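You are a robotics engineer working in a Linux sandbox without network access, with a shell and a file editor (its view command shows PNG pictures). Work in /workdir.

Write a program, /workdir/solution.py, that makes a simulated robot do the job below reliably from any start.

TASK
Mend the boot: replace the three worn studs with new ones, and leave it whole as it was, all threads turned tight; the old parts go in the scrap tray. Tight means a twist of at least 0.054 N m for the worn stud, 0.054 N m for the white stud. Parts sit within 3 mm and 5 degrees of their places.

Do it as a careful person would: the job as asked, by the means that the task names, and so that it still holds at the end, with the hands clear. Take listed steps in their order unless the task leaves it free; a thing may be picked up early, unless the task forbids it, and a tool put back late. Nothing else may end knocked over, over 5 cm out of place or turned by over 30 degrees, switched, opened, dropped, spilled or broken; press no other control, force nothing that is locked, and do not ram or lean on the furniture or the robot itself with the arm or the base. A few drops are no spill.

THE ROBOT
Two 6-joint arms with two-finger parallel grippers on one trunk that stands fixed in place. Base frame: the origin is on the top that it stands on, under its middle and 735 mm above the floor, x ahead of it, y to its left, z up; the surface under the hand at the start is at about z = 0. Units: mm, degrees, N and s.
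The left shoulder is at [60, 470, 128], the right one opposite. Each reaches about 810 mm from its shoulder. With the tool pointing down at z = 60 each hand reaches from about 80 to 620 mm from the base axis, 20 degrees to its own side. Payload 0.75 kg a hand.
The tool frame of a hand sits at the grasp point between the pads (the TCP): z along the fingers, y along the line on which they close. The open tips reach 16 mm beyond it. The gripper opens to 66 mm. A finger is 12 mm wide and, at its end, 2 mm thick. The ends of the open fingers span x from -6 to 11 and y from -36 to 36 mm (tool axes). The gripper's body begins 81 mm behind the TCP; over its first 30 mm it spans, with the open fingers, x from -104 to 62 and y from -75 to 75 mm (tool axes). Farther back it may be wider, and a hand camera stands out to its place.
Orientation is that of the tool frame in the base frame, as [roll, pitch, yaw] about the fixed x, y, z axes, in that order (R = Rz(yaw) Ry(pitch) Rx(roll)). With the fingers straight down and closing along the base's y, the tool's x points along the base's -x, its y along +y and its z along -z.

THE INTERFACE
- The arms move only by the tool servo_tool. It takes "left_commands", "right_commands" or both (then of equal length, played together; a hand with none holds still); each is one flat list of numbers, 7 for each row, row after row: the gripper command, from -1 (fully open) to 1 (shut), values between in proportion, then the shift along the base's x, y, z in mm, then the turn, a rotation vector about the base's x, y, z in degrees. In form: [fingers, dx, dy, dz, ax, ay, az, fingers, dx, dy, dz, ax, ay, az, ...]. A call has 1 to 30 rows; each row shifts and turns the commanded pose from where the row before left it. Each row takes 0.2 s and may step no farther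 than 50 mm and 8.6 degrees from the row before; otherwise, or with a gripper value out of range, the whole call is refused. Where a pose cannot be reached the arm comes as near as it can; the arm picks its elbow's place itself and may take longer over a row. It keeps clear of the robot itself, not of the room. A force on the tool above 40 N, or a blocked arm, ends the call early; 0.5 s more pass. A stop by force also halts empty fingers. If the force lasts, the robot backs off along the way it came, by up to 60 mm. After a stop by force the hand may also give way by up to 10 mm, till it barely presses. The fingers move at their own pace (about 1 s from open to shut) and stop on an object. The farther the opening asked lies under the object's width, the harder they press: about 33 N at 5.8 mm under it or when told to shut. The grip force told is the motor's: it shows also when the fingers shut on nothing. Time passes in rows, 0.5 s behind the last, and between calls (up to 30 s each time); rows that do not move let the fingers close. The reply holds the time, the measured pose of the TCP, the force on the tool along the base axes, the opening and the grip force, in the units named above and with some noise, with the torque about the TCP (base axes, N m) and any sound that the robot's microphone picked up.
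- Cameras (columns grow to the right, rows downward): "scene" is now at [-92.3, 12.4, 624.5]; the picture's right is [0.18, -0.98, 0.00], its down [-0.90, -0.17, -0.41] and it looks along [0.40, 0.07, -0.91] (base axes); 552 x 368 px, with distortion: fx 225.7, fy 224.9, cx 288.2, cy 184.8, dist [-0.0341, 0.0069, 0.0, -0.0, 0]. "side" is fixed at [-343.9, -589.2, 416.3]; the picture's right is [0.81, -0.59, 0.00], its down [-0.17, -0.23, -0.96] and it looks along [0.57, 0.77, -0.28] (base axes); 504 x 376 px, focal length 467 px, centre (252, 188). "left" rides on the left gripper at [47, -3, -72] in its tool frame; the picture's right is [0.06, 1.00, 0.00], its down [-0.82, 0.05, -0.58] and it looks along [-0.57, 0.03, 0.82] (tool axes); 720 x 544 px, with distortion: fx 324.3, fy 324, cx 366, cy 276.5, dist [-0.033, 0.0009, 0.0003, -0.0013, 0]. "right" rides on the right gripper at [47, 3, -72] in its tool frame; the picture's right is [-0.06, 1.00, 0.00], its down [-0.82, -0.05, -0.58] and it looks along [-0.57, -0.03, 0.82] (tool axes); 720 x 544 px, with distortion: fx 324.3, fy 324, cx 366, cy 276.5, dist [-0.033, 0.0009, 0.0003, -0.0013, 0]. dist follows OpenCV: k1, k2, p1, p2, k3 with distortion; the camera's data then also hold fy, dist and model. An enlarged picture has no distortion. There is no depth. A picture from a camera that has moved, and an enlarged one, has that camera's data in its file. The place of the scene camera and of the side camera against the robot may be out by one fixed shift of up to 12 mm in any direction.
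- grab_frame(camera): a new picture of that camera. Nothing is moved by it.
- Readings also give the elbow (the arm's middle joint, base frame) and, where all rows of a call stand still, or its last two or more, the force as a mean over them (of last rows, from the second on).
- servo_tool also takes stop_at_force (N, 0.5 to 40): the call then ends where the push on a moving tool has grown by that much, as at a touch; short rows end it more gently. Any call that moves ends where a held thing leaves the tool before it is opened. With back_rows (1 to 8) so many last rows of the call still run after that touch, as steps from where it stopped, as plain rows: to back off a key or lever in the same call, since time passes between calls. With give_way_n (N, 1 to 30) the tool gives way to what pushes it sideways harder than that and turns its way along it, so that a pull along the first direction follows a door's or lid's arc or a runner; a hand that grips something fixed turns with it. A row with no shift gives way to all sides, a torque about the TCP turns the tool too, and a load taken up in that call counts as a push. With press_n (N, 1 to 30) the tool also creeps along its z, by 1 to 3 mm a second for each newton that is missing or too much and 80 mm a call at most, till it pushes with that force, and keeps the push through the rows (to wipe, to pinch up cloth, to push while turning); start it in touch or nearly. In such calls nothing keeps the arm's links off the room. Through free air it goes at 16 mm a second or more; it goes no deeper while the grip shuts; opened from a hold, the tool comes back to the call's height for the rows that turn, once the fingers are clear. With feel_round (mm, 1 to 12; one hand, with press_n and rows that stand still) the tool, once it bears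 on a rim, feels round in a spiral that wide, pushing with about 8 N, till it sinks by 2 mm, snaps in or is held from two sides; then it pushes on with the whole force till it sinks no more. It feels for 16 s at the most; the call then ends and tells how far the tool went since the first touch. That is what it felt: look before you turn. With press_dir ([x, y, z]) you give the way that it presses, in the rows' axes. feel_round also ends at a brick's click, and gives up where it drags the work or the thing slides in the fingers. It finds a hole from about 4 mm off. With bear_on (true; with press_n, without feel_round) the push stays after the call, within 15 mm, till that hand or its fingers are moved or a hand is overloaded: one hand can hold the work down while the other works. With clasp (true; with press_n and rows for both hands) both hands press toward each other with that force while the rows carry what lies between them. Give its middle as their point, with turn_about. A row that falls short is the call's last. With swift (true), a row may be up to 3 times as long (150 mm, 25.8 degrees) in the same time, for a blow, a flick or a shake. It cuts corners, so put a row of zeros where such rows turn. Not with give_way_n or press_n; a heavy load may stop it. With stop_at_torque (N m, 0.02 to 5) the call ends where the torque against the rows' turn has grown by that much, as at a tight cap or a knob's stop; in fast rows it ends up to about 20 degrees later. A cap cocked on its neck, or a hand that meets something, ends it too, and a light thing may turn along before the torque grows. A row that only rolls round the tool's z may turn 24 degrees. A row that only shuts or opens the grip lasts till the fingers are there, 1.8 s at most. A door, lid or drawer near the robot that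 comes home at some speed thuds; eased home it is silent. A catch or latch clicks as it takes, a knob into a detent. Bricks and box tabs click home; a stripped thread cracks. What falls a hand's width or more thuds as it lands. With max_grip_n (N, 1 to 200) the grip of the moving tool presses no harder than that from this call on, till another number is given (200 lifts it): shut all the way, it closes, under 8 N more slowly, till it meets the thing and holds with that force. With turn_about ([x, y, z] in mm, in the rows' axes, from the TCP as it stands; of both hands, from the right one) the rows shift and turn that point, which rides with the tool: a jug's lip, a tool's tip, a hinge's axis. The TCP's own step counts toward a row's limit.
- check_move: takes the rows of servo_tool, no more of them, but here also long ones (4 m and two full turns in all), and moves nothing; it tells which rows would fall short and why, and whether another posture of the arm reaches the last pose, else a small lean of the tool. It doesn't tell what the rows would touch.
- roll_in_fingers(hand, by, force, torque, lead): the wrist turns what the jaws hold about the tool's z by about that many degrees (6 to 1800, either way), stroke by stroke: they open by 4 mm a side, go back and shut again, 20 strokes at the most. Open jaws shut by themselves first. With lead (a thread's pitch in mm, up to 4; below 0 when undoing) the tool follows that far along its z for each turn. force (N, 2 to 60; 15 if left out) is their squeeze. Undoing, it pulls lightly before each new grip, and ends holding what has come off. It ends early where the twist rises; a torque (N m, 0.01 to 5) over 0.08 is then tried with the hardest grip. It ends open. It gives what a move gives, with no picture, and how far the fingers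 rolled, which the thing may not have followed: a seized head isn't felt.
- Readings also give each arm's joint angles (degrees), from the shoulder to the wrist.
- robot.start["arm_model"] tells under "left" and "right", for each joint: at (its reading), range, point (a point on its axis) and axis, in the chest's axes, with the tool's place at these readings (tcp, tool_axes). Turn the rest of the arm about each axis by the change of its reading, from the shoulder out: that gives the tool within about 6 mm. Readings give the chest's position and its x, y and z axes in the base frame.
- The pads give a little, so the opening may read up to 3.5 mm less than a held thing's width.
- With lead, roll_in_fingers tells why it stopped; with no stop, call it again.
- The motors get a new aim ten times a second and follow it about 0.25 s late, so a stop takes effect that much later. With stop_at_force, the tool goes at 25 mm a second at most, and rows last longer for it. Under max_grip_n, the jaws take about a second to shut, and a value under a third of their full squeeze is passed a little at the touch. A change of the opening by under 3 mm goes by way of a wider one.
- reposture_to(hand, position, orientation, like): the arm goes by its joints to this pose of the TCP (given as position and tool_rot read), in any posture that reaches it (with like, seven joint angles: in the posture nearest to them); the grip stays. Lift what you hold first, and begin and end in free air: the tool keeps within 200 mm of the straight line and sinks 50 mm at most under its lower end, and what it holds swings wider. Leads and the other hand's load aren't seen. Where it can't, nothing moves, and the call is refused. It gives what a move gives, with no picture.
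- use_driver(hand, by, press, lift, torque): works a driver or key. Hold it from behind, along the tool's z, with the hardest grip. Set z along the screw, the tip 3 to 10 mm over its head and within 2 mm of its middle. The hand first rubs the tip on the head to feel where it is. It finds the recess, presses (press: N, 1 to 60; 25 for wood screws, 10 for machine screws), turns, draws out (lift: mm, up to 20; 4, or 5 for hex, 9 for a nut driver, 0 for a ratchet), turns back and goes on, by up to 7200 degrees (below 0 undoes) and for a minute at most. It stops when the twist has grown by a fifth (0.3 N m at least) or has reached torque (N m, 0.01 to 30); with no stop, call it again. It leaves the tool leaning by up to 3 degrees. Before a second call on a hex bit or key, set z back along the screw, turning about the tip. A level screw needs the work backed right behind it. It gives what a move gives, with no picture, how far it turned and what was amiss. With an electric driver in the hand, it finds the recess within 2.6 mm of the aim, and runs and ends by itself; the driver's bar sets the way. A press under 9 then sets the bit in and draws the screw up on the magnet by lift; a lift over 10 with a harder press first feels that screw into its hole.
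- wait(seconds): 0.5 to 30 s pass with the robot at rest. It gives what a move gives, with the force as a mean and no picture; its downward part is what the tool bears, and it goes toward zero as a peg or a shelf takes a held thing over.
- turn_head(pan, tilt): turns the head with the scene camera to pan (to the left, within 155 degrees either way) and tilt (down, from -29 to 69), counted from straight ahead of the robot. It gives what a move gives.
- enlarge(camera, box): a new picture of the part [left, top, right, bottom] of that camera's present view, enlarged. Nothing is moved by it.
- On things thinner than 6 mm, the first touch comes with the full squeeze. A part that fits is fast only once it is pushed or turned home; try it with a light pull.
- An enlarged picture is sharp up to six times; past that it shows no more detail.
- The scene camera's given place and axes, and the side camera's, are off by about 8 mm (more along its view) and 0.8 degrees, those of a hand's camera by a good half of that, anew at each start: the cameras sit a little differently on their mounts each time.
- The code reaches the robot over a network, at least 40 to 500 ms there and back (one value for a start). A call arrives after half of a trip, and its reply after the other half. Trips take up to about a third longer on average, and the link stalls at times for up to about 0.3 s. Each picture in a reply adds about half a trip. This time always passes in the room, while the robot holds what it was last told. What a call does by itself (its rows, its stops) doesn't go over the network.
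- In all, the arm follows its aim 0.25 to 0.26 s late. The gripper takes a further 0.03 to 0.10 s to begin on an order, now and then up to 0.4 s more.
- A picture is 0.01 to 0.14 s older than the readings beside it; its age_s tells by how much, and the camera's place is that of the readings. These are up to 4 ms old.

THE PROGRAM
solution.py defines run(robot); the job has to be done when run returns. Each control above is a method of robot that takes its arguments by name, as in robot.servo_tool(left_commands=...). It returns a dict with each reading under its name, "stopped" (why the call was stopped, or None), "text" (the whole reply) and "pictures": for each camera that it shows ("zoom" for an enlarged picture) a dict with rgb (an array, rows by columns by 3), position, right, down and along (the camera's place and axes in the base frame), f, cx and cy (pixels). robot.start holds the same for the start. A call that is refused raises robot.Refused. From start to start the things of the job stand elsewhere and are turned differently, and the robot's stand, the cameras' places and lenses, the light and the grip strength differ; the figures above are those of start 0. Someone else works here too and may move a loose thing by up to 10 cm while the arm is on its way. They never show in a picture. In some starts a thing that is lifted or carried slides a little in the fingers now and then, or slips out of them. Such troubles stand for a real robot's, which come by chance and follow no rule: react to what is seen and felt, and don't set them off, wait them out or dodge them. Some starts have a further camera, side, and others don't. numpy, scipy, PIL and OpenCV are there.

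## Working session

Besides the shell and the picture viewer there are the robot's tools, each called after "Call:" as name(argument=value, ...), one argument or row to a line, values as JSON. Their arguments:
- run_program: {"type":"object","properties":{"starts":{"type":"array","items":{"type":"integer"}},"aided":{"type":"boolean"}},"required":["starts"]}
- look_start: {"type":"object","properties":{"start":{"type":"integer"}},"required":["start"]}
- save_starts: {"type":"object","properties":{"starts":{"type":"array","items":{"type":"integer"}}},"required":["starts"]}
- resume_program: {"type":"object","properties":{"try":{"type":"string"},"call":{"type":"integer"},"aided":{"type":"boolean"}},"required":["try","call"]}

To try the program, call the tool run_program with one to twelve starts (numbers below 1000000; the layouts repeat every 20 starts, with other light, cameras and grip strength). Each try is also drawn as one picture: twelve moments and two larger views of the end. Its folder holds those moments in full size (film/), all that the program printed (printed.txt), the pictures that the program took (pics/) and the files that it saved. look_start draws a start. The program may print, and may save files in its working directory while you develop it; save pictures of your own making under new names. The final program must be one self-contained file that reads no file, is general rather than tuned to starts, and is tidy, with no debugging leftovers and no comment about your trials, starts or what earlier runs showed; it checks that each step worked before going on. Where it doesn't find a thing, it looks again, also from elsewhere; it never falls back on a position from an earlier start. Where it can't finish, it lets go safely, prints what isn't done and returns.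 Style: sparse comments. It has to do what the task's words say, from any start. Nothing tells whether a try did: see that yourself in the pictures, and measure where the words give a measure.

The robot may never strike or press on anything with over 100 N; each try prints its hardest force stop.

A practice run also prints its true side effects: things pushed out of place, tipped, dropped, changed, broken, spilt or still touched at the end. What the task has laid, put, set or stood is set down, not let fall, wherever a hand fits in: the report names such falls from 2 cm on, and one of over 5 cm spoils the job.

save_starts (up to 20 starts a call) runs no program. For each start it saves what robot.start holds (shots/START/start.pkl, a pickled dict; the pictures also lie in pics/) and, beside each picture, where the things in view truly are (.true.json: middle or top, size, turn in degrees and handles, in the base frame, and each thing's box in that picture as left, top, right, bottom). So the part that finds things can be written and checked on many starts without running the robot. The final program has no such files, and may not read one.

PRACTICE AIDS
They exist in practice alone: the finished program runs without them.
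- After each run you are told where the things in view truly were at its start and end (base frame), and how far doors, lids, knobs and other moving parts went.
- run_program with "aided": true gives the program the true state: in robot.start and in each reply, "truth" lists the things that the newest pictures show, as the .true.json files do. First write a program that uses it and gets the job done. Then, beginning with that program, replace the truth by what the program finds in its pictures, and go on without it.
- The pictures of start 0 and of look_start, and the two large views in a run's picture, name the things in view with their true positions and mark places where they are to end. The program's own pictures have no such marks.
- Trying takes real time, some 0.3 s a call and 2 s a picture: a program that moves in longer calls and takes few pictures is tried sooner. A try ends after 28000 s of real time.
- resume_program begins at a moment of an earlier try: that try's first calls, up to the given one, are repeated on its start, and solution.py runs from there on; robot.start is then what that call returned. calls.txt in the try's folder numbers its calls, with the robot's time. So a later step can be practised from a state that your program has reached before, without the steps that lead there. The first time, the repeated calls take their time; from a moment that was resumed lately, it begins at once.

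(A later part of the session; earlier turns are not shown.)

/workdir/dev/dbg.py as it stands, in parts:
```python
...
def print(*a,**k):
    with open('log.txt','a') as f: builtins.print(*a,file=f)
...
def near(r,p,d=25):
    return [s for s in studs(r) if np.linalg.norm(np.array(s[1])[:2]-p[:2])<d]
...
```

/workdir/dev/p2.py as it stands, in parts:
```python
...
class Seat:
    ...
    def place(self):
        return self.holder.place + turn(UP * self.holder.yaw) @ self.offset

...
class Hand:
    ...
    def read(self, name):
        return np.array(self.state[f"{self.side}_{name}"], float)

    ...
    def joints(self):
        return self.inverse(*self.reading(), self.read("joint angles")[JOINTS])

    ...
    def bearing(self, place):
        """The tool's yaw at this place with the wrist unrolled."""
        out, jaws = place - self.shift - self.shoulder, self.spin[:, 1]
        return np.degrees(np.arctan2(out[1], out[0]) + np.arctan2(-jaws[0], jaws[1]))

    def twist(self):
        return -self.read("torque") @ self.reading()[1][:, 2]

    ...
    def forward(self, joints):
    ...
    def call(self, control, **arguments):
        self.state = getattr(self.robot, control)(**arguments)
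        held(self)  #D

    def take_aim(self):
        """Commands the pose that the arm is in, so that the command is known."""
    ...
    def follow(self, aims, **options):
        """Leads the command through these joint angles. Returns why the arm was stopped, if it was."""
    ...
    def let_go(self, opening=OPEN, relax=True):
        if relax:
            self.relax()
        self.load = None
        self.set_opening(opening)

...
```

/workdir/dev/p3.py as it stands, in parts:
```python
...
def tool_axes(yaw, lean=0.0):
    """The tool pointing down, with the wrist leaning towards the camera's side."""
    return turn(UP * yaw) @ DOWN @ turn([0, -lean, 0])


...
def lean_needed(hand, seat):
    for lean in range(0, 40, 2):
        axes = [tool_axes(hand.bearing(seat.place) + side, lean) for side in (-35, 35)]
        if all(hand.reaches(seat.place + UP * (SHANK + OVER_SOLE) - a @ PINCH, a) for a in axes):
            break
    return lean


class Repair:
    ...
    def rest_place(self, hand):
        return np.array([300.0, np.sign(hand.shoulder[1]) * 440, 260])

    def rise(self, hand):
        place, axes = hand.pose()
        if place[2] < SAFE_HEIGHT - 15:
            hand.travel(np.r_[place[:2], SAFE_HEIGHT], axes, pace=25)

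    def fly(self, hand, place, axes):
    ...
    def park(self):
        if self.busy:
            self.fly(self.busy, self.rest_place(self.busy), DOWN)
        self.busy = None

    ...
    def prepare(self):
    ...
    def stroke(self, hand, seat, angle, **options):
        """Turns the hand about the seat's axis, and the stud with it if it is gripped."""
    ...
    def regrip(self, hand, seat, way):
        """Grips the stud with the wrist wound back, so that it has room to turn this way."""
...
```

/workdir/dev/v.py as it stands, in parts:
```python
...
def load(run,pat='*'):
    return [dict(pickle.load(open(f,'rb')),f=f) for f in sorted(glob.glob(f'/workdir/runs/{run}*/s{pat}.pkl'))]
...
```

```bash
cd /workdir/runs; sed -n 105,150p 030_start136/log.txt | cut -c1-250; echo; sed -n 236,246p 030_start169/log.txt | cut -c1-200;  sed -n 286,294p 030_start169/log.txt | cut -c1-200
```

```text
look left boot [-0.08 -0.16  0.51 -0.05 -0.05 -0.06] 0.56 -> [-6.77 -4.68  1.86] [-2.55  0.29 -1.24]
      pic 14
   settled 0 [-0.5   0.57  0.38  0.08  0.57 -2.13]
closed 15.4 18.6 [ 0.4   0.67 -0.12 -0.01  0.68 -1.94] 25.62 4.24 [('worn ', [336.0, -40.0, 142.0], -2.0, 0)]
stroke 60 4.4 15.4 -0.03 [ 0.74 -0.73  5.42] 157.6 [('worn ', [336.0, -40.0, 142.0], 57.0, 0)]
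   push 8.0 0.4 15.4
stroke -60 4.4 29.4 0.03 [-0.83  0.11  0.18] 164.8 [('worn ', [336.0, -40.0, 142.0], 57.0, 0)]
      try 0 [0.82 0.18 3.78] want [ 0.   -0.38  0.   -0.23 -0.11  0.  ] got [-0.   -0.14 -0.41 -0.26 -0.18  0.  ] lag [-2.5  -0.35 -0.41 -0.16 -0.36  0.17] q [47.41 31.13]
   settled 1 [-0.78  1.08  0.08 -0.53  0.5  -0.2 ]
look left boot [-0.17  0.14 -0.97  0.05  0.    0.05] 0.57 -> [-6.94 -4.55  0.89] [-2.5   0.29 -1.19]
      pic 15
      try 0 [-0.61  0.94  1.05] want [ 0.   -0.12  0.    0.    0.31  0.  ] got [-0.03 -0.22  1.33  0.02 -0.39  0.01] lag [-2.59 -0.35 -0.18  0.07 -0.34  0.17] q [47.27 30.72]
      try 1 [ 0.19 -0.86  5.95] want [ 0.   -0.58  0.    0.08 -0.3   0.  ] got [ 0.09 -0.52 -1.09  0.07  0.13  0.09] lag [-2.56 -0.35 -0.88 -0.63 -0.34  0.63] q [47.05 32.04]
      try 2 [ 0.19  1.34 -5.25] want [ 0.    0.5   0.   -0.24  0.39  0.  ] got [-0.01  1.13 -1.01 -0.32  1.2  -0.06] lag [-2.57 -0.35 -0.18  0.07 -0.58  0.63] q [46.53 30.95]
      try 3 [-0.21 -0.36  1.05] want [ 0.   -0.1   0.    0.1  -0.07  0.  ] got [ 0.02 -0.18  0.45  0.15  0.06  0.02] lag [-2.57 -0.75  0.52  0.77 -0.58  0.08] q [47.66 29.95]
      try 4 [ 1.09 -1.16  1.65] want [ 0.   -0.15  0.   -0.11 -0.46  0.  ] got [-0.01 -0.28  1.15 -0.07 -1.14 -0.06] lag [-2.55 -0.75  0.27  0.51 -0.62  0.08] q [47.47 30.39]
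      try 5 [ 0.29 -0.36  4.75] want [ 0.   -0.47  0.    0.   -0.18  0.  ] got [ 0.02 -0.07 -0.56 -0.    0.05  0.06] lag [-2.51 -0.75 -0.43 -0.19 -0.18  0.08] q [47.19 31.54]
   settled 6 [-0.11  0.74  0.95 -0.68  0.6  -0.26]
closed 15.4 17.7 [ 0.39  0.24 -1.05 -0.58  0.7  -0.27] 27.55 4.4 [('worn ', [336.0, -40.0, 142.0], 57.0, 0)]
stroke 60 4.57 15.4 -0.04 [ 0.06 -0.47  6.42] 179.8 [('worn ', [336.0, -40.0, 142.0], 116.0, 0)]
      HELD 181.0 w 15.5 slide,tilt (np.float64(5.7), 0) [330.56 -37.55 160.89]
   push 8.0 4.6 15.5
      HELD 182.5 w 0.0 slide,tilt (np.float64(22.2), 0) [330.26 -36.95 177.39]
   STOP stopped in row 3 (left hand): the held thing left the tool; the commanded pose is now the measured one
      attempt:490 > work:466 > advance:420 > take_out:406 > unscrew:264 > lifts_freely:283 > push:276 > move:236
      at 183.4 [329.46 -36.15 178.29] [('white', [297.0, -211.0, 31.0], -90.0, 0), ('white', [336.0, -97.0, 140.0], -90.0, 0), ('white', [278.0, -40.0, 140.0], -90.0, 0), ('white', [297.0, -258.0, 31.0], -90.0, 0), ('white', [297.0, -305.0, 31.0], -9
checkpoint 1 time 183.4
      HELD 184.3 w 0.0 slide,tilt (np.float64(24.3), 0) [329.06 -35.55 179.49]
look left boot [ 0.98 -0.23 -0.65  0.37  0.37 -0.69] 0.88 -> [-5.96 -4.78  0.25] [-2.13  0.67 -1.87]
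      pic 16
   colour [-23. -90.] worn [0.47 0.43 0.34] [-0.06 -0.22 -0.5 ] -0.01
   colour [ 29. -90.] new [0.61 0.61 0.56] [0.51 0.52 0.48] 0.61
   colour [-29. -32.] new [0.71 0.71 0.66] [0.57 0.57 0.52] 0.88
   colour [ 29. -32.] worn [0.45 0.41 0.3 ] [ 0.11  0.02 -0.23] -0.07
   colour [-21.5  98. ] worn [0.44 0.39 0.28] [0.48 0.43 0.32] -0.14
   colour [21.5 98. ] new [0.7  0.71 0.69] [0.38 0.39 0.36] 0.71

== step None [('worn', True), ('new', True), ('new', True), ('worn', False), ('worn', True), ('new', True)]
look left boot [-0.6  -0.14  1.83 -0.28 -0.43  0.45] 0.89 -> [-6.56 -4.92  2.07] [-2.4   0.23 -1.43]
      pic 17
   colour [ 29. -32.] worn [0.3  0.25 0.12] [-0.16 -0.3  -0.6 ] -0.32
      try 0 [  0.88  -3.79 -31.04] want [0.   3.12 0.   0.34 0.07 0.  ] got [-0.04  2.88  0.52  0.51  0.04 -0.07] lag [-2.73 -0.75 -0.08  0.16 -0.26  0.08] q [42.78 29.94]
      try 1 [ 1.18 -1.69  0.46] want [ 0.    0.    0.   -0.05 -0.59  0.  ] got [-0.04  0.05  0.03 -0.26 -0.45  0.03] lag [-2.73 -0.66 -0.4  -0.15 -0.26  0.09] q [45.66 30.46]
   settled 2 [-0.72 -0.99  0.96  0.08  0.06 -2.71]
look left boot [-0.36  0.04 -0.23 -0.11 -0.1   0.17] 0.81 -> [-6.92 -4.87  1.85] [-2.51  0.12 -1.27]
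      pic 18

stroke -60 4.4 29.2 0.0 [-1.    3.65  1.84] 321.5 [('worn ', [284.0, -48.0, 142.0], 55.0, 0)]
      try 0 [ 1.13 -3.53  1.73] want [ 0.    0.    0.    0.14 -1.06  0.  ] got [-0.15  0.05  0.15  0.07 -1.1  -0.  ] lag [-2.29 -0.47 -0.12 -0.03 -0.33  0.12] q [42.95 38.97]
      try 1 [-1.47 -0.93  2.73] want [ 0.    1.36 -3.05  0.55  2.43  0.  ] got [ 0.01  0.76 -1.61  0.57  1.92 -0.24] lag [-2.31 -0.49 -0.17 -0.08 -0.32  0.12] q [43.   39.12]
      try 2 [ 1.23 -1.93  1.73] want [ 0.    0.    0.   -0.09 -0.65  0.  ] got [ 0.02 -0.06 -0.   -0.36 -0.87 -0.03] lag [-2.31 -0.1  -0.87 -0.08 -0.32  0.42] q [43.76 37.51]
   settled 3 [-0.97  0.37  1.03  0.42  0.58  0.14]
look left boot [ 0.05  0.02 -0.21 -0.   -0.05  0.03] 0.47 -> [ 1.27 -3.88  0.63] [ 2.62 -3.35  1.65]
      pic 28
look left boot [ 3.75  1.11 -1.26 -0.   -0.27 -1.71] 0.22 -> [ 4.97 -2.79 -0.42] [ 2.56 -3.61 -0.08]
      pic 29
      attempt:490 > work:466 > advance:420 > take_out:406 > unscrew:261 > regrip:237 > close_on:191 > watch:152
      at 325.7 [285.82 -51.3  152.54] [('white', [297.0, -161.0, 31.0], -90.0, 0), ('white', [336.0, -48.0, 140.0], -90.0, 0), ('white', [278.0, 10.0, 140.0], -90.0, 0), ('white', [297.0, -208.0, 31.0
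      try 1 [1.34 1.83 0.79] want [ 0.    0.    0.   -0.57  0.32  0.  ] got [ 0.   -0.1  -0.78 -0.54  0.42  0.04] lag [-2.21 -0.65 -1.04 -0.39 -0.08  0.02] q [44.2  36.77]
      try 2 [-0.56  1.53 -4.11] want [0.   0.4  0.   0.   0.52 0.  ] got [ 0.    0.65 -0.58  0.02  0.87  0.02] lag [-2.18 -0.62 -0.52  0.13 -0.09  0.  ] q [44.11 35.99]
   settled 3 [ 0.04  0.43 -0.61 -0.51  0.36 -0.11]
look left boot [-0.03  0.1  -0.51 -0.01  0.02 -0.12] 0.46 -> [ 1.29 -3.37  1.77] [ 2.48 -2.54  1.38]
      pic 34
look left boot [-0.04  0.11 -0.49 -0.02  0.   -0.13] 0.47 -> [ 1.27 -3.36  1.79] [ 2.47 -2.56  1.37]
      pic 35
      attempt:490 > work:466 > advance:420 > take_out:406 > unscrew:261 > regrip:237 > close_on:191 > watch:152
      at 374.3 [284.82 -51.37 154.19] [('white', [297.0, -161.0, 31.0], -90.0, 0), ('white', [336.0, -48.0, 140.0], -90.0, 0), ('white', [278.0, 10.0, 140.0], -90.0, 0), ('white', [297.0, -208.0, 31.0
```

```bash
cd /workdir; cat > solution.py <<'E'
import sys; sys.path.insert(0,'/workdir/dev')
from p3 import *
def run(robot):
    rep=Repair(robot); L,R=rep.hands
    for h in rep.hands: h.take_aim()
    rep.fly(L,rep.rest_place(L),DOWN)
    h=R; P=np.array([336,10,205.]); 
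    P=h.shoulder*[1,1,0]+(P-h.shoulder)*[1,1,0]*0.97+UP*205
    rep.fly(h,P,tool_axes(h.bearing(P))); h.take_aim()
    def show(tag):
        raw=h.read('joint angles')[JOINTS]; print(tag,'raw',raw[[1,2,4]],'inv-raw',(h.joints()-raw)[[1,2,4]].round(2),'aim-raw',(h.aim-raw)[[1,2,4]].round(2),h.read('position'),h.read('tool_rot')[:2])
    show('start')
    for i in range(4): h.follow([h.aim]); show('still')
    n=np.array([0,-.5,1,0,-.5,0]); 
    for s in [1]*6+[-1]*10: h.follow([h.aim+n*.15*s]); show('null%+d'%s)
    a=h.aim.copy(); e=np.eye(6)[1]
    for s in [1,1,-1,-1,1,-1,1,-1]:
        h.follow([a+e*s*.7,a+e*s*1.1,a+e*s*1.2,a+e*s*1.2]); show('sh%+d'%s); h.follow([a]); show('  back')
    for s in [1,1,-1,-1,1,-1,1,-1]:
        h.follow([a+e*s*.7,a+e*s*1.1,a+e*s*1.2,a+e*s*1.2,a]); show('sh+back%+d'%s)
    print(h.state['text'])
E
```

```text
(no output)
```

Call:
run_program(
  starts=[109],
  aided=true,
)

```text
start 109: the program ran to its end; ended at 60 s after 50 calls; force stops 0; side effects: none; picture: runs/032_start109/film.png
truly, at the start (base frame, mm): white stud middle [297.0, -161.0, 31.0], turned -90.0 degrees; white stud middle [336.0, -48.0, 140.0], turned -90.0 degrees; white stud middle [278.0, 10.0, 140.0], turned -90.0 degrees; white stud middle [297.0, -208.0, 31.0], turned -90.0 degrees; white stud middle [297.0, -255.0, 31.0], turned -90.0 degrees; white stud middle [328.0, 140.0, 140.0], turned -90.0 degrees; worn stud middle [284.0, -48.0, 137.0], turned -90.0 degrees; worn stud middle [336.0, 10.0, 137.0], turned -90.0 degrees; worn stud middle [285.0, 140.0, 137.0], turned -90.0 degrees; scrap tray top [307.0, 287.0, 12.0], turned -87.0 degrees; boot stand middle [307.0, 42.0, 71.0], turned -90.0 degrees; stud block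 middle [297.0, -208.0, 16.0], turned -90.0 degrees; red work board middle [307.0, 42.0, 4.0], turned -90.0 degrees; scrap tray middle [307.0, 287.0, 19.0], turned -87.0 degrees; stud leaflet middle [587.0, 139.0, 133.0], turned -101.0 degrees
truly, at the end (base frame, mm): white stud middle [297.0, -161.0, 31.0], turned -90.0 degrees; white stud middle [336.0, -48.0, 140.0], turned -90.0 degrees; white stud middle [278.0, 10.0, 140.0], turned -90.0 degrees; white stud middle [297.0, -208.0, 31.0], turned -90.0 degrees; white stud middle [297.0, -255.0, 31.0], turned -90.0 degrees; white stud middle [328.0, 140.0, 140.0], turned -90.0 degrees; worn stud middle [284.0, -48.0, 137.0], turned -90.0 degrees; worn stud middle [336.0, 10.0, 137.0], turned -90.0 degrees; worn stud middle [285.0, 140.0, 137.0], turned -90.0 degrees; scrap tray top [307.0, 287.0, 12.0], turned -87.0 degrees; boot stand middle [307.0, 42.0, 71.0], turned -90.0 degrees; red work board middle [307.0, 42.0, 4.0], turned -90.0 degrees; stud block middle [297.0, -208.0, 16.0], turned -90.0 degrees; scrap tray middle [307.0, 287.0, 19.0], turned -87.0 degrees; stud leaflet middle [587.0, 139.0, 133.0], turned -101.0 degrees
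.9 208.2] [179.9   1.3]
sh-1 raw [ 43.   27.1 108.1] inv-raw [-0.09  0.23 -0.09] aim-raw [-2.64  0.84 -0.55] [326.9  -4.6 209. ] [179.9   1.8]
  back raw [ 43.   27.9 107.7] inv-raw [-0.12  0.25 -0.19] aim-raw [-1.44  0.04 -0.15] [327.   -4.4 205.2] [179.9   1.5]
sh+1 raw [ 43.2  28.4 107.5] inv-raw [-0.04 -0.02  0.  ] aim-raw [-0.44 -0.46  0.05] [327.   -4.4 201.4] [179.9   1. ]
  back raw [ 43.4  28.2 107.6] inv-raw [-0.19  0.29 -0.15] aim-raw [-1.84 -0.26 -0.05] [327.3  -4.5 200.4] [179.9   0.9]
sh-1 raw [ 42.1  28.8 107.4] inv-raw [-0.08  0.1  -0.07] aim-raw [-1.74 -0.86  0.15] [326.9  -6.5 209.5] [-179.9    1.8]
  back raw [ 42.   28.8 107.2] inv-raw [ 0.02 -0.03  0.05] aim-raw [-0.44 -0.86  0.35] [326.7  -5.8 210.1] [179.9   2. ]
sh+back+1 raw [ 43.2  28.4 107.8] inv-raw [ 0.03 -0.11  0.03] aim-raw [-1.64 -0.46 -0.25] [327.   -5.4 201.2] [179.9   0.7]
sh+back+1 raw [ 43.5  28.3 107.7] inv-raw [ 0.05 -0.05  0.05] aim-raw [-1.94 -0.36 -0.15] [327.3  -4.7 198.4] [179.9   0.5]
sh+back-1 raw [ 42.   29.7 106.7] inv-raw [0.02 0.03 0.09] aim-raw [-0.44 -1.76  0.85] [326.6  -5.9 205.3] [179.9   1.5]
sh+back-1 raw [ 42.   29.7 106.8] inv-raw [ 0.06 -0.08  0.06] aim-raw [-0.44 -1.76  0.75] [326.6  -5.9 205.5] [179.7   1.5]
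sh+back+1 raw [ 42.9  28.6 107.6] inv-raw [-0.1   0.24 -0.19] aim-raw [-1.34 -0.66 -0.05] [327.3  -5.7 202.5] [179.9   1. ]
sh+back-1 raw [ 42.9  28.8 107.4] inv-raw [-0.12  0.12 -0.05] aim-raw [-1.34 -0.86  0.15] [327.2  -5.6 202.3] [179.8   1. ]
sh+back+1 raw [ 43.2  28.5 107.8] inv-raw [-0.03  0.03 -0.06] aim-raw [-1.64 -0.56 -0.25] [327.1  -5.7 200.5] [179.8   0.6]
sh+back-1 raw [ 41.9  29.5 107. ] inv-raw [-0.05  0.26 -0.16] aim-raw [-0.34 -1.56  0.55] [326.9  -6.6 206.8] [179.9   1.6]
time: 59.5
left_position: [298.6, 439.6, 261.2]
left_tool_rot: [-179.8, 0.4, 179.8]
left_wrist_force: [0.2, -0.6, -0.6]
left_torque: [0.0, 0.02, 0.01]
left_grip_width: 65.9
left_grip_force: 0.0
left_joint angles: [7.1, -22.3, 0.0, 106.1, 0.2, 95.9, 6.8]
left_elbow: [1.0, 476.9, 427.9]
right_position: [326.9, -6.6, 206.8]
right_tool_rot: [179.9, 1.6, -120.0]
right_wrist_force: [6.1, 12.2, 4.6]
right_torque: [-0.24, 0.06, -0.03]
right_grip_width: 65.9
right_grip_force: 0.1
right_joint angles: [60.0, 41.9, 0.0, 29.5, 0.1, 107.0, 0.0]
right_elbow: [182.1, -258.0, 311.1]
right joints allow a turn about the tool's z of: [170.0, -170.0]
chest position: [0.1, 0.0, 128.0]
chest axes: [[1.0, 0.0, 0.0], [0.0, 1.0, 0.0], [0.0, 0.0, 1.0]]
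head pan, tilt: [14.9, 53.2]
```

```bash
cd /workdir; head -30 runs/032_start109/printed.txt
```

```text
start raw [ 42.4  28.  107.9] inv-raw [ 0.11 -0.16  0.1 ] aim-raw [-1.14  0.54 -0.65] [326.3  -5.9 210.2] [179.9   1.7]
still raw [ 42.4  28.6 107.4] inv-raw [-0.08  0.22 -0.09] aim-raw [-1.14 -0.06 -0.15] [326.6  -5.6 207.1] [179.9   1.6]
still raw [ 42.4  28.6 107.4] inv-raw [ 0.1  -0.11  0.15] aim-raw [-1.14 -0.06 -0.15] [326.6  -5.6 207. ] [179.9   1.5]
still raw [ 42.4  28.7 107.4] inv-raw [ 0.08 -0.15  0.11] aim-raw [-1.14 -0.16 -0.15] [326.6  -5.6 206.9] [179.9   1.5]
still raw [ 42.4  28.7 107.4] inv-raw [ 0.08 -0.15  0.11] aim-raw [-1.14 -0.16 -0.15] [326.6  -5.6 206.9] [179.9   1.5]
null+1 raw [ 42.4  28.7 107.4] inv-raw [ 0.03 -0.04  0.05] aim-raw [-1.22 -0.01 -0.22] [326.5  -5.6 206.8] [179.9   1.5]
null+1 raw [ 42.4  28.7 107.4] inv-raw [-0.04  0.12 -0.03] aim-raw [-1.29  0.14 -0.3 ] [326.5  -5.7 206.7] [179.9   1.5]
null+1 raw [ 42.4  28.7 107.4] inv-raw [-0.04  0.12 -0.03] aim-raw [-1.37  0.29 -0.37] [326.5  -5.7 206.7] [179.9   1.5]
null+1 raw [ 42.4  29.4 107. ] inv-raw [-0.15  0.26 -0.17] aim-raw [-1.44 -0.26 -0.05] [326.5  -5.5 203.5] [179.9   1.3]
null+1 raw [ 42.4  29.4 107. ] inv-raw [-0.15  0.26 -0.17] aim-raw [-1.52 -0.11 -0.12] [326.5  -5.5 203.5] [179.9   1.3]
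null+1 raw [ 42.4  29.5 106.9] inv-raw [-0.2   0.25 -0.11] aim-raw [-1.59 -0.06 -0.1 ] [326.5  -5.6 203.5] [179.9   1.3]
null-1 raw [ 42.4  29.5 106.9] inv-raw [-0.24  0.36 -0.17] aim-raw [-1.52 -0.21 -0.02] [326.4  -5.6 203.4] [179.9   1.3]
null-1 raw [ 42.3  29.5 106.9] inv-raw [-0.13  0.31 -0.13] aim-raw [-1.34 -0.36  0.05] [326.4  -5.6 203.5] [179.9   1.3]
null-1 raw [ 42.3  29.5 106.9] inv-raw [-0.11  0.25 -0.1 ] aim-raw [-1.27 -0.51  0.13] [326.4  -5.6 203.6] [179.9   1.3]
null-1 raw [ 42.3  29.5 107. ] inv-raw [-0.1   0.19 -0.15] aim-raw [-1.19 -0.66  0.1 ] [326.3  -5.6 203.8] [179.9   1.3]
null-1 raw [ 42.3  29.4 107. ] inv-raw [-0.03  0.13 -0.05] aim-raw [-1.12 -0.71  0.18] [326.4  -5.6 204. ] [179.9   1.3]
null-1 raw [ 42.3  29.4 107. ] inv-raw [ 0.04 -0.03  0.03] aim-raw [-1.04 -0.86  0.25] [326.6  -5.6 204.1] [179.9   1.3]
null-1 raw [ 42.3  28.7 107.5] inv-raw [-0.02  0.01 -0.04] aim-raw [-0.97 -0.31 -0.17] [326.2  -5.8 208. ] [179.9   1.6]
null-1 raw [ 42.3  28.6 107.5] inv-raw [ 0.05 -0.06  0.06] aim-raw [-0.89 -0.36 -0.1 ] [326.3  -5.8 208.2] [179.9   1.6]
null-1 raw [ 42.3  28.6 107.5] inv-raw [ 0.07 -0.12  0.1 ] aim-raw [-0.82 -0.51 -0.02] [326.3  -5.8 208.3] [179.9   1.6]
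null-1 raw [ 42.3  28.5 107.5] inv-raw [ 0.14 -0.18  0.18] aim-raw [-0.74 -0.56  0.05] [326.3  -5.7 208.4] [179.9   1.6]
sh+1 raw [ 43.1  28.9 107.4] inv-raw [-0.11  0.1  -0.04] aim-raw [-0.34 -0.96  0.15] [326.7  -5.2 199.9] [179.9   0.7]
  back raw [ 43.2  28.  108. ] inv-raw [ 0.   -0.04  0.09] aim-raw [-1.64 -0.06 -0.45] [326.5  -5.5 203.1] [179.9   0.8]
sh+1 raw [ 43.1  29.5 106.9] inv-raw [-0.08  0.22 -0.2 ] aim-raw [-0.34 -1.56  0.65] [327.2  -4.4 196. ] [179.9   0.6]
  back raw [ 43.1  27.5 108.3] inv-raw [-0.16  0.32 -0.22] aim-raw [-1.54  0.44 -0.75] [326.5  -5.6 206.2] [179.9   1.2]
sh-1 raw [ 42.6  28.  107.9] inv-raw [-0.04  0.12 -0.04] aim-raw [-2.24 -0.06 -0.35] [326.4  -5.9 208.3] [179.9   1.5]
  back raw [ 42.6  28.3 107.6] inv-raw [ 0.09 -0.14  0.1 ] aim-raw [-1.04 -0.36 -0.05] [326.6  -5.2 206.9] [179.9   1.5]
sh-1 raw [ 42.3  28.7 107.4] inv-raw [ 0.04 -0.09 -0.01] aim-raw [-1.94 -0.76  0.15] [326.5  -5.4 207.9] [179.9   1.7]
  back raw [ 42.3  28.9 107.1] inv-raw [-0.12  0.15 -0.08] aim-raw [-0.74 -0.96  0.45] [326.7  -5.2 207.3] [179.9   1.8]
sh+1 raw [ 43.6  28.  107.9] inv-raw [-0.1   0.16 -0.12] aim-raw [-0.84 -0.06 -0.35] [326.9  -4.5 199.3] [179.9   0.6]
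```

```bash
cd /workdir; cat > solution.py <<'E'
import sys; sys.path.insert(0,'/workdir/dev')
from p3 import *
def run(robot):
    rep=Repair(robot); L,R=rep.hands
    for h in rep.hands: h.take_aim()
    rep.fly(L,rep.rest_place(L),DOWN)
    h=R; P=np.array([336,10,205.]); 
    P=h.shoulder*[1,1,0]+(P-h.shoulder)*[1,1,0]*0.97+UP*205
    rep.fly(h,P,tool_axes(h.bearing(P))); h.take_aim()
    def show(tag):
        raw=h.read('joint angles')[JOINTS]; log(tag,h.state['time'],'raw',raw[[1,2,4]],'aim-raw',(h.aim-raw)[[1,2,4]].round(2),h.read('position'))
    def go(a):
        h.aim=a; place,axes,_=h.forward(a)
        h.call("reposture_to", hand=h.side, position=place.tolist(), like=np.insert(a,2,0).tolist(), orientation=Rotation.from_matrix(axes).as_euler("xyz", degrees=True).tolist())
    show('start')
    for i in range(2): go(h.aim); show('still')
    n=np.array([0,-.5,1,0,-.5,0]); 
    for s in [1]*6+[-1]*10: go(h.aim+n*.15*s); show('null%+d'%s)
    a=h.aim.copy(); e=np.eye(6)[1]
    for s in [1,1,-1,-1,1,-1,1,-1]:
        go(a+e*s*1.2); show('sh%+d'%s); go(a); show('  back')
    for s in [1]*8+[-1]*14: go(h.aim+e*.2*s); show('shstep%+d'%s)
    print(h.state['text'][:300])
E
```

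```text
(no output)
```

Call:
run_program(
  starts=[109],
  aided=true,
)

```text
start 109: the program ran to its end; ended at 58 s after 62 calls; force stops 0; side effects: none; picture: runs/033_start109/film.png
truly, at the start (base frame, mm): white stud middle [297.0, -161.0, 31.0], turned -90.0 degrees; white stud middle [336.0, -48.0, 140.0], turned -90.0 degrees; white stud middle [278.0, 10.0, 140.0], turned -90.0 degrees; white stud middle [297.0, -208.0, 31.0], turned -90.0 degrees; white stud middle [297.0, -255.0, 31.0], turned -90.0 degrees; white stud middle [328.0, 140.0, 140.0], turned -90.0 degrees; worn stud middle [284.0, -48.0, 137.0], turned -90.0 degrees; worn stud middle [336.0, 10.0, 137.0], turned -90.0 degrees; worn stud middle [285.0, 140.0, 137.0], turned -90.0 degrees; scrap tray top [307.0, 287.0, 12.0], turned -87.0 degrees; boot stand middle [307.0, 42.0, 71.0], turned -90.0 degrees; stud block middle [297.0, -208.0, 16.0], turned -90.0 degrees; red work board middle [307.0, 42.0, 4.0], turned -90.0 degrees; scrap tray middle [307.0, 287.0, 19.0], turned -87.0 degrees; stud leaflet middle [587.0, 139.0, 133.0], turned -101.0 degrees
truly, at the end (base frame, mm): white stud middle [297.0, -161.0, 31.0], turned -90.0 degrees; white stud middle [336.0, -48.0, 140.0], turned -90.0 degrees; white stud middle [278.0, 10.0, 140.0], turned -90.0 degrees; white stud middle [297.0, -208.0, 31.0], turned -90.0 degrees; white stud middle [297.0, -255.0, 31.0], turned -90.0 degrees; white stud middle [328.0, 140.0, 140.0], turned -90.0 degrees; worn stud middle [284.0, -48.0, 137.0], turned -90.0 degrees; worn stud middle [336.0, 10.0, 137.0], turned -90.0 degrees; worn stud middle [285.0, 140.0, 137.0], turned -90.0 degrees; scrap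 tray top [307.0, 287.0, 12.0], turned -87.0 degrees; boot stand middle [307.0, 42.0, 71.0], turned -90.0 degrees; red work board middle [307.0, 42.0, 4.0], turned -90.0 degrees; stud block middle [297.0, -208.0, 16.0], turned -90.0 degrees; scrap tray middle [307.0, 287.0, 19.0], turned -87.0 degrees; stud leaflet middle [587.0, 139.0, 133.0], turned -101.0 degrees
time: 58.4
left_position: [298.5, 440.1, 260.8]
left_tool_rot: [180.0, 0.4, 179.9]
left_wrist_force: [1.0, 0.5, 0.1]
left_torque: [-0.04, 0.02, -0.02]
left_grip_width: 65.9
left_grip_force: 0.1
left_joint angles: [7.2, -22.4, 0.0, 106.1, 0.0, 95.9, 7.0]
left_elbow: [0.9, 477.0, 427.8]
right_position
```

```bash
cd /workdir; cat runs/033_start109/log.txt
```

```text
start 10.3 raw [ 42.   29.  107.3] aim-raw [-1.17  0.41 -0.6 ] [326.3  -6.2 209. ]
still 11.2 raw [ 42.   29.6 106.8] aim-raw [-1.17 -0.19 -0.1 ] [326.8  -5.7 206.1]
still 12.0 raw [ 42.   29.6 106.8] aim-raw [-1.17 -0.19 -0.1 ] [326.8  -5.7 206. ]
null+1 12.9 raw [ 42.   29.6 106.8] aim-raw [-1.24 -0.04 -0.17] [326.8  -5.7 206. ]
null+1 13.7 raw [ 42.   29.6 106.8] aim-raw [-1.32  0.11 -0.25] [326.8  -5.7 205.9]
null+1 14.6 raw [ 42.   29.7 106.8] aim-raw [-1.39  0.16 -0.32] [326.8  -5.7 205.9]
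null+1 15.4 raw [ 42.   29.7 106.7] aim-raw [-1.47  0.31 -0.3 ] [326.8  -5.8 205.8]
null+1 16.2 raw [ 42.   30.5 106.3] aim-raw [-1.54 -0.34  0.03] [326.6  -5.9 201.9]
null+1 17.1 raw [ 41.9  30.6 106.3] aim-raw [-1.52 -0.29 -0.05] [326.6  -6.  201.9]
null-1 17.9 raw [ 41.9  30.6 106.3] aim-raw [-1.44 -0.44  0.03] [326.6  -6.  201.9]
null-1 18.8 raw [ 41.9  30.6 106.3] aim-raw [-1.37 -0.59  0.1 ] [326.5  -6.  201.9]
null-1 19.6 raw [ 41.9  30.6 106.3] aim-raw [-1.29 -0.74  0.18] [326.5  -6.1 202. ]
null-1 20.5 raw [ 41.9  30.5 106.3] aim-raw [-1.22 -0.79  0.25] [326.6  -5.9 202.9]
null-1 21.3 raw [ 41.9  30.4 106.3] aim-raw [-1.14 -0.84  0.33] [326.6  -5.9 203.2]
null-1 22.2 raw [ 41.9  30.4 106.4] aim-raw [-1.07 -0.99  0.3 ] [326.7  -5.8 203.4]
null-1 23.0 raw [ 41.9  30.4 106.4] aim-raw [-0.99 -1.14  0.38] [326.7  -5.9 203.7]
null-1 23.8 raw [ 41.9  30.3 106.4] aim-raw [-0.92 -1.19  0.45] [326.7  -5.9 203.9]
null-1 24.9 raw [ 41.9  30.3 106.4] aim-raw [-0.84 -1.34  0.53] [326.7  -5.9 204.1]
null-1 25.7 raw [ 41.8  30.1 106.5] aim-raw [-0.67 -1.29  0.5 ] [326.7  -5.8 205. ]
sh+1 26.8 raw [ 42.3  29.9 106.4] aim-raw [ 0.03 -1.09  0.6 ] [327.3  -4.7 202.3]
  back 27.6 raw [ 42.7  28.9 107.3] aim-raw [-1.57 -0.09 -0.3 ] [326.8  -5.5 203. ]
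sh+1 28.5 raw [ 42.7  29.4 106.8] aim-raw [-0.37 -0.59  0.2 ] [327.2  -4.5 200.4]
  back 29.3 raw [ 43.   29.1 107.1] aim-raw [-1.87 -0.29 -0.1 ] [327.2  -5.  199.4]
sh-1 30.2 raw [ 41.7  29.6 106.7] aim-raw [-1.77 -0.79  0.3 ] [326.5  -5.9 209.1]
  back 31.1 raw [ 41.7  30.3 106.2] aim-raw [-0.57 -1.49  0.8 ] [327.1  -5.4 205.8]
sh-1 31.9 raw [ 41.6  28.5 107.6] aim-raw [-1.67  0.31 -0.6 ] [325.9  -7.2 215. ]
  back 32.8 raw [ 41.6  30.2 106.2] aim-raw [-0.47 -1.39  0.8 ] [326.8  -5.5 206.7]
sh+1 33.7 raw [ 42.7  29.4 106.9] aim-raw [-0.37 -0.59  0.1 ] [327.   -4.9 200.8]
  back 34.5 raw [ 43.   28.9 107.2] aim-raw [-1.87 -0.09 -0.2 ] [327.2  -4.5 200.3]
sh-1 35.4 raw [ 41.6  29.9 106.4] aim-raw [-1.67 -1.09  0.6 ] [326.6  -5.7 208.7]
  back 36.3 raw [ 41.7  29.1 107.1] aim-raw [-0.57 -0.29 -0.1 ] [326.3  -6.3 211.3]
sh+1 37.1 raw [ 42.5  29.5 106.7] aim-raw [-0.17 -0.69  0.3 ] [326.9  -4.9 201.4]
  back 38.0 raw [ 42.6  28.8 107.3] aim-raw [-1.47  0.01 -0.3 ] [326.8  -5.1 204.3]
sh-1 38.9 raw [ 42.3  28.9 107.2] aim-raw [-2.37 -0.09 -0.2 ] [326.5  -5.7 206.9]
  back 39.8 raw [ 42.2  28.8 107.3] aim-raw [-1.07  0.01 -0.3 ] [326.5  -6.  207.6]
shstep+1 40.6 raw [ 42.3  29.4 106.8] aim-raw [-0.97 -0.59  0.2 ] [327.1  -5.2 204.9]
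shstep+1 41.5 raw [ 42.3  29.7 106.5] aim-raw [-0.77 -0.89  0.5 ] [327.3  -4.7 203.5]
shstep+1 42.3 raw [ 42.4  29.  107.3] aim-raw [-0.67 -0.19 -0.3 ] [326.5  -5.8 205.1]
shstep+1 43.2 raw [ 42.6  29.  107.3] aim-raw [-0.67 -0.19 -0.3 ] [326.8  -5.6 203.8]
shstep+1 44.0 raw [ 42.6  29.2 106.8] aim-raw [-0.47 -0.39  0.2 ] [327.2  -4.6 202.7]
shstep+1 44.9 raw [ 42.8  29.3 106.9] aim-raw [-0.47 -0.49  0.1 ] [327.   -4.4 200.8]
shstep+1 45.7 raw [ 42.8  29.6 106.7] aim-raw [-0.27 -0.79  0.3 ] [327.3  -4.6 199.4]
shstep+1 46.6 raw [ 42.9  29.9 106.5] aim-raw [-0.17 -1.09  0.5 ] [327.3  -4.4 196.1]
shstep-1 47.4 raw [ 42.9  29.7 106.8] aim-raw [-0.37 -0.89  0.2 ] [326.8  -5.2 196.8]
shstep-1 48.3 raw [ 43.1  29.3 107. ] aim-raw [-0.77 -0.49  0.  ] [327.3  -4.5 197.7]
shstep-1 49.1 raw [ 43.1  29.1 107.2] aim-raw [-0.97 -0.29 -0.2 ] [326.9  -4.7 198.9]
shstep-1 50.0 raw [ 43.1  28.5 107.7] aim-raw [-1.17  0.31 -0.7 ] [326.6  -5.4 201.3]
shstep-1 50.8 raw [ 43.1  28.1 107.9] aim-raw [-1.37  0.71 -0.9 ] [326.5  -5.7 203.5]
shstep-1 51.6 raw [ 43.1  28.1 107.9] aim-raw [-1.57  0.71 -0.9 ] [326.5  -5.6 203.5]
shstep-1 52.5 raw [ 43.1  29.4 106.8] aim-raw [-1.77 -0.59  0.2 ] [327.5  -4.  197.3]
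shstep-1 53.3 raw [ 43.1  29.4 106.9] aim-raw [-1.97 -0.59  0.1 ] [327.2  -4.5 197.7]
shstep-1 54.2 raw [ 43.   29.2 107.2] aim-raw [-2.07 -0.39 -0.2 ] [326.8  -5.2 198.6]
shstep-1 55.0 raw [ 42.9  29.2 107.1] aim-raw [-2.17 -0.39 -0.1 ] [327.   -5.1 200.2]
shstep-1 55.9 raw [ 42.7  29.2 107.1] aim-raw [-2.17 -0.39 -0.1 ] [327.   -5.  201.8]
shstep-1 56.7 raw [ 42.7  28.4 107.6] aim-raw [-2.37  0.41 -0.6 ] [326.5  -5.6 206.1]
shstep-1 57.6 raw [ 42.2  29.1 106.9] aim-raw [-2.07 -0.29  0.1 ] [326.7  -5.2 206.6]
shstep-1 58.4 raw [ 42.2  29.2 107. ] aim-raw [-2.27 -0.39  0.  ] [326.7  -5.5 206.7]
```

```bash
cd /workdir; cat > solution.py <<'E'
import sys; sys.path.insert(0,'/workdir/dev')
from p3 import *
import p3
def run(robot):
    rep=Repair(robot); rep.prepare(); h=rep.fetcher
    for seat,force in ((rep.boot.seats[1],20),(rep.boot.seats[2],33)):
        p3.GRIP_FORCE=force
        rep.regrip(h,seat,-1); out=[]
        for i in range(14):
            rep.stroke(h,seat,-2); out.append('%.2f/%.1f/%.1f/%s'%(h.twist(),h.read('joint angles')[6],h.read('grip_width'),near(h.state,seat.place)[0][2]))
            t=[l for l in h.state['text'].split('\n') if not l.startswith(('left','right','chest','head','time'))]
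            if t: out.append(str(t))
        print(force,' '.join(out)); h.let_go(relax=False); rep.rise(h)
    rep.park()
E
python3 - <<'E'
import cv2,numpy as np
ims=[cv2.imread(f'/workdir/runs/030_start169/v{n:03d}.jpg')[60:400,140:600] for n in (27,28,34)]
cv2.imwrite('/workdir/pics/a.png',cv2.resize(np.hstack(ims),None,fx=1.4,fy=1.4))
E
```

```text
(no output)
```

Call:
run_program(
  starts=[103],
  aided=true,
)

```text
start 103: the program ran to its end; ended at 140 s after 81 calls; force stops 0; side effects: none; picture: runs/034_start103/film.png
truly, at the start (base frame, mm): white stud middle [197.0, -161.0, 31.0], turned -90.0 degrees; white stud middle [236.0, -48.0, 140.0], turned -90.0 degrees; white stud middle [178.0, 10.0, 140.0], turned -90.0 degrees; white stud middle [197.0, -208.0, 31.0], turned -90.0 degrees; white stud middle [197.0, -255.0, 31.0], turned -90.0 degrees; white stud middle [228.0, 140.0, 140.0], turned -90.0 degrees; worn stud middle [184.0, -48.0, 137.0], turned -90.0 degrees; worn stud middle [236.0, 10.0, 137.0], turned -90.0 degrees; worn stud middle [185.0, 140.0, 137.0], turned -90.0 degrees; scrap tray top [207.0, 287.0, 12.0], turned -87.0 degrees; boot stand middle [207.0, 42.0, 71.0], turned -90.0 degrees; stud leaflet middle [470.0, 39.0, 133.0], turned -97.0 degrees; stud block middle [197.0, -208.0, 16.0], turned -90.0 degrees; red work board middle [207.0, 42.0, 4.0], turned -90.0 degrees; scrap tray middle [207.0, 287.0, 19.0], turned -87.0 degrees
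truly, at the end (base frame, mm): white stud middle [197.0, -161.0, 31.0], turned -90.0 degrees; white stud middle [235.0, -48.0, 140.0], turned -88.0 degrees; white stud middle [178.0, 10.0, 140.0], turned -90.0 degrees; white stud middle [197.0, -208.0, 31.0], turned -90.0 degrees; white stud middle [197.0, -255.0, 31.0], turned -90.0 degrees; white stud middle [228.0, 140.0, 140.0], turned -90.0 degrees; worn stud middle [183.0, -48.0, 137.0], turned -90.0 degrees; worn stud middle [236.0, 10.0, 137.0], turned -90.0 degrees; worn stud middle [185.0, 140.0, 137.0], turned -90.0 degrees; scrap tray top [207.0, 287.0, 12.0], turned -87.0 degrees; scrap tray middle [207.0, 287.0, 19.0], turned -87.0 degrees; stud block middle [197.0, -208.0, 16.0], turned -90.0 degrees; boot stand middle [207.0, 42.0, 71.0], turned -90.0 degrees
20 0.12/-110.1/15.4/-90.0 0.20/-108.6/15.4/-90.0 0.27/-107.0/15.7/-90.0 0.26/-104.7/15.7/-90.0 0.30/-102.9/15.9/-90.0 0.28/-100.9/15.9/-90.0 0.21/-98.3/16.5/-90.0 0.19/-96.3/16.5/-90.0 0.21/-94.6/16.5/-90.0 0.18/-92.4/16.8/-90.0 0.16/-89.9/16.8/-90.0 0.16/-88.3/16.8/-90.0 0.12/-86.1/16.8/-90.0 0.02/-83.2/7.2/-88.0
33 0.23/-102.0/15.1/-90.0 0.30/-100.4/15.1/-90.0 0.37/-98.9/15.4/-90.0 0.40/-97.5/15.4/-90.0 0.48/-95.5/15.4/-90.0 0.42/-93.3/15.7/-90.0 0.37/-91.1/16.2/-90.0 0.42/-89.2/16.2/-90.0 0.33/-87.1/16.5/-90.0 0.34/-84.9/16.5/-90.0 0.30/-82.7/16.8/-90.0 0.26/-80.8/16.8/-90.0 0.23/-78.6/16.8/-90.0 0.27/-76.3/16.8/-90.0
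```

View /workdir/pics/a.png

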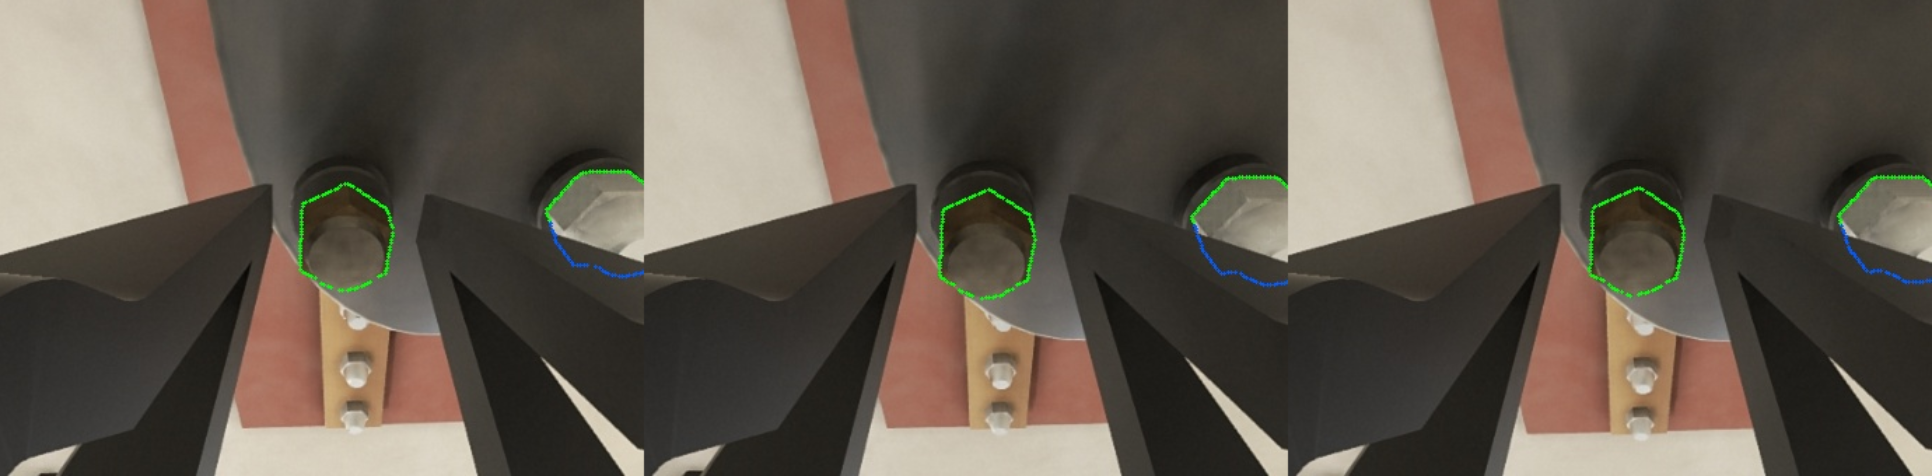

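```bash
cd /workdir/dev; ls ../shots | head -3; cat > t_lean.py <<'E'
import pickle,glob,p1,p2,p3
from p3 import *
class Rb: pass
rb=Rb(); rb.start=pickle.load(open(sorted(glob.glob('/workdir/shots/*/start.pkl'))[0],'rb'))
rep=Repair(rb)
for span in (599,590,586,582):
    p2.SPAN=span; print('span',span)
    for b in ((157,42),(207,42),(257,42),(307,42),(157,-8),(307,-8)):
        rep.boot.place=np.array([*b,134.]); s=rep.boot.seats
        print('  ',b,' '.join(f'{n}:L{lean_needed(rep.hands[0],s[i]):2d} R{lean_needed(rep.hands[1],s[i]):2d} |' for n,i in (('A',0),('B',3),('C',4))))
E
python3 t_lean.py
```

```text
0
1
10
span 599
   (157, 42) A:L 0 R 0 | B:L 0 R 0 | C:L 0 R20 |
   (207, 42) A:L 0 R 0 | B:L 0 R 0 | C:L 0 R22 |
   (257, 42) A:L 0 R 0 | B:L 0 R 0 | C:L 0 R26 |
   (307, 42) A:L 4 R 0 | B:L 0 R 2 | C:L 0 R32 |
   (157, -8) A:L 8 R 0 | B:L 0 R 0 | C:L 0 R 6 |
   (307, -8) A:L20 R 0 | B:L10 R 0 | C:L 0 R18 |
span 590
   (157, 42) A:L 0 R 0 | B:L 0 R 0 | C:L 0 R24 |
   (207, 42) A:L 0 R 0 | B:L 0 R 0 | C:L 0 R26 |
   (257, 42) A:L 2 R 0 | B:L 0 R 0 | C:L 0 R30 |
   (307, 42) A:L 8 R 0 | B:L 0 R 4 | C:L 0 R34 |
   (157, -8) A:L10 R 0 | B:L 0 R 0 | C:L 0 R 8 |
   (307, -8) A:L22 R 0 | B:L12 R 0 | C:L 0 R20 |
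span 586
   (157, 42) A:L 0 R 0 | B:L 0 R 0 | C:L 0 R24 |
   (207, 42) A:L 0 R 0 | B:L 0 R 0 | C:L 0 R28 |
   (257, 42) A:L 4 R 0 | B:L 0 R 0 | C:L 0 R30 |
   (307, 42) A:L10 R 0 | B:L 0 R 6 | C:L 0 R36 |
   (157, -8) A:L12 R 0 | B:L 0 R 0 | C:L 0 R10 |
   (307, -8) A:L24 R 0 | B:L14 R 0 | C:L 0 R22 |
span 582
   (157, 42) A:L 0 R 0 | B:L 0 R 0 | C:L 0 R26 |
   (207, 42) A:L 0 R 0 | B:L 0 R 0 | C:L 0 R28 |
   (257, 42) A:L 4 R 0 | B:L 0 R 0 | C:L 0 R32 |
   (307, 42) A:L10 R 0 | B:L 2 R 8 | C:L 0 R38 |
   (157, -8) A:L14 R 0 | B:L 0 R 0 | C:L 0 R10 |
   (307, -8) A:L24 R 0 | B:L16 R 0 | C:L 0 R22 |
```

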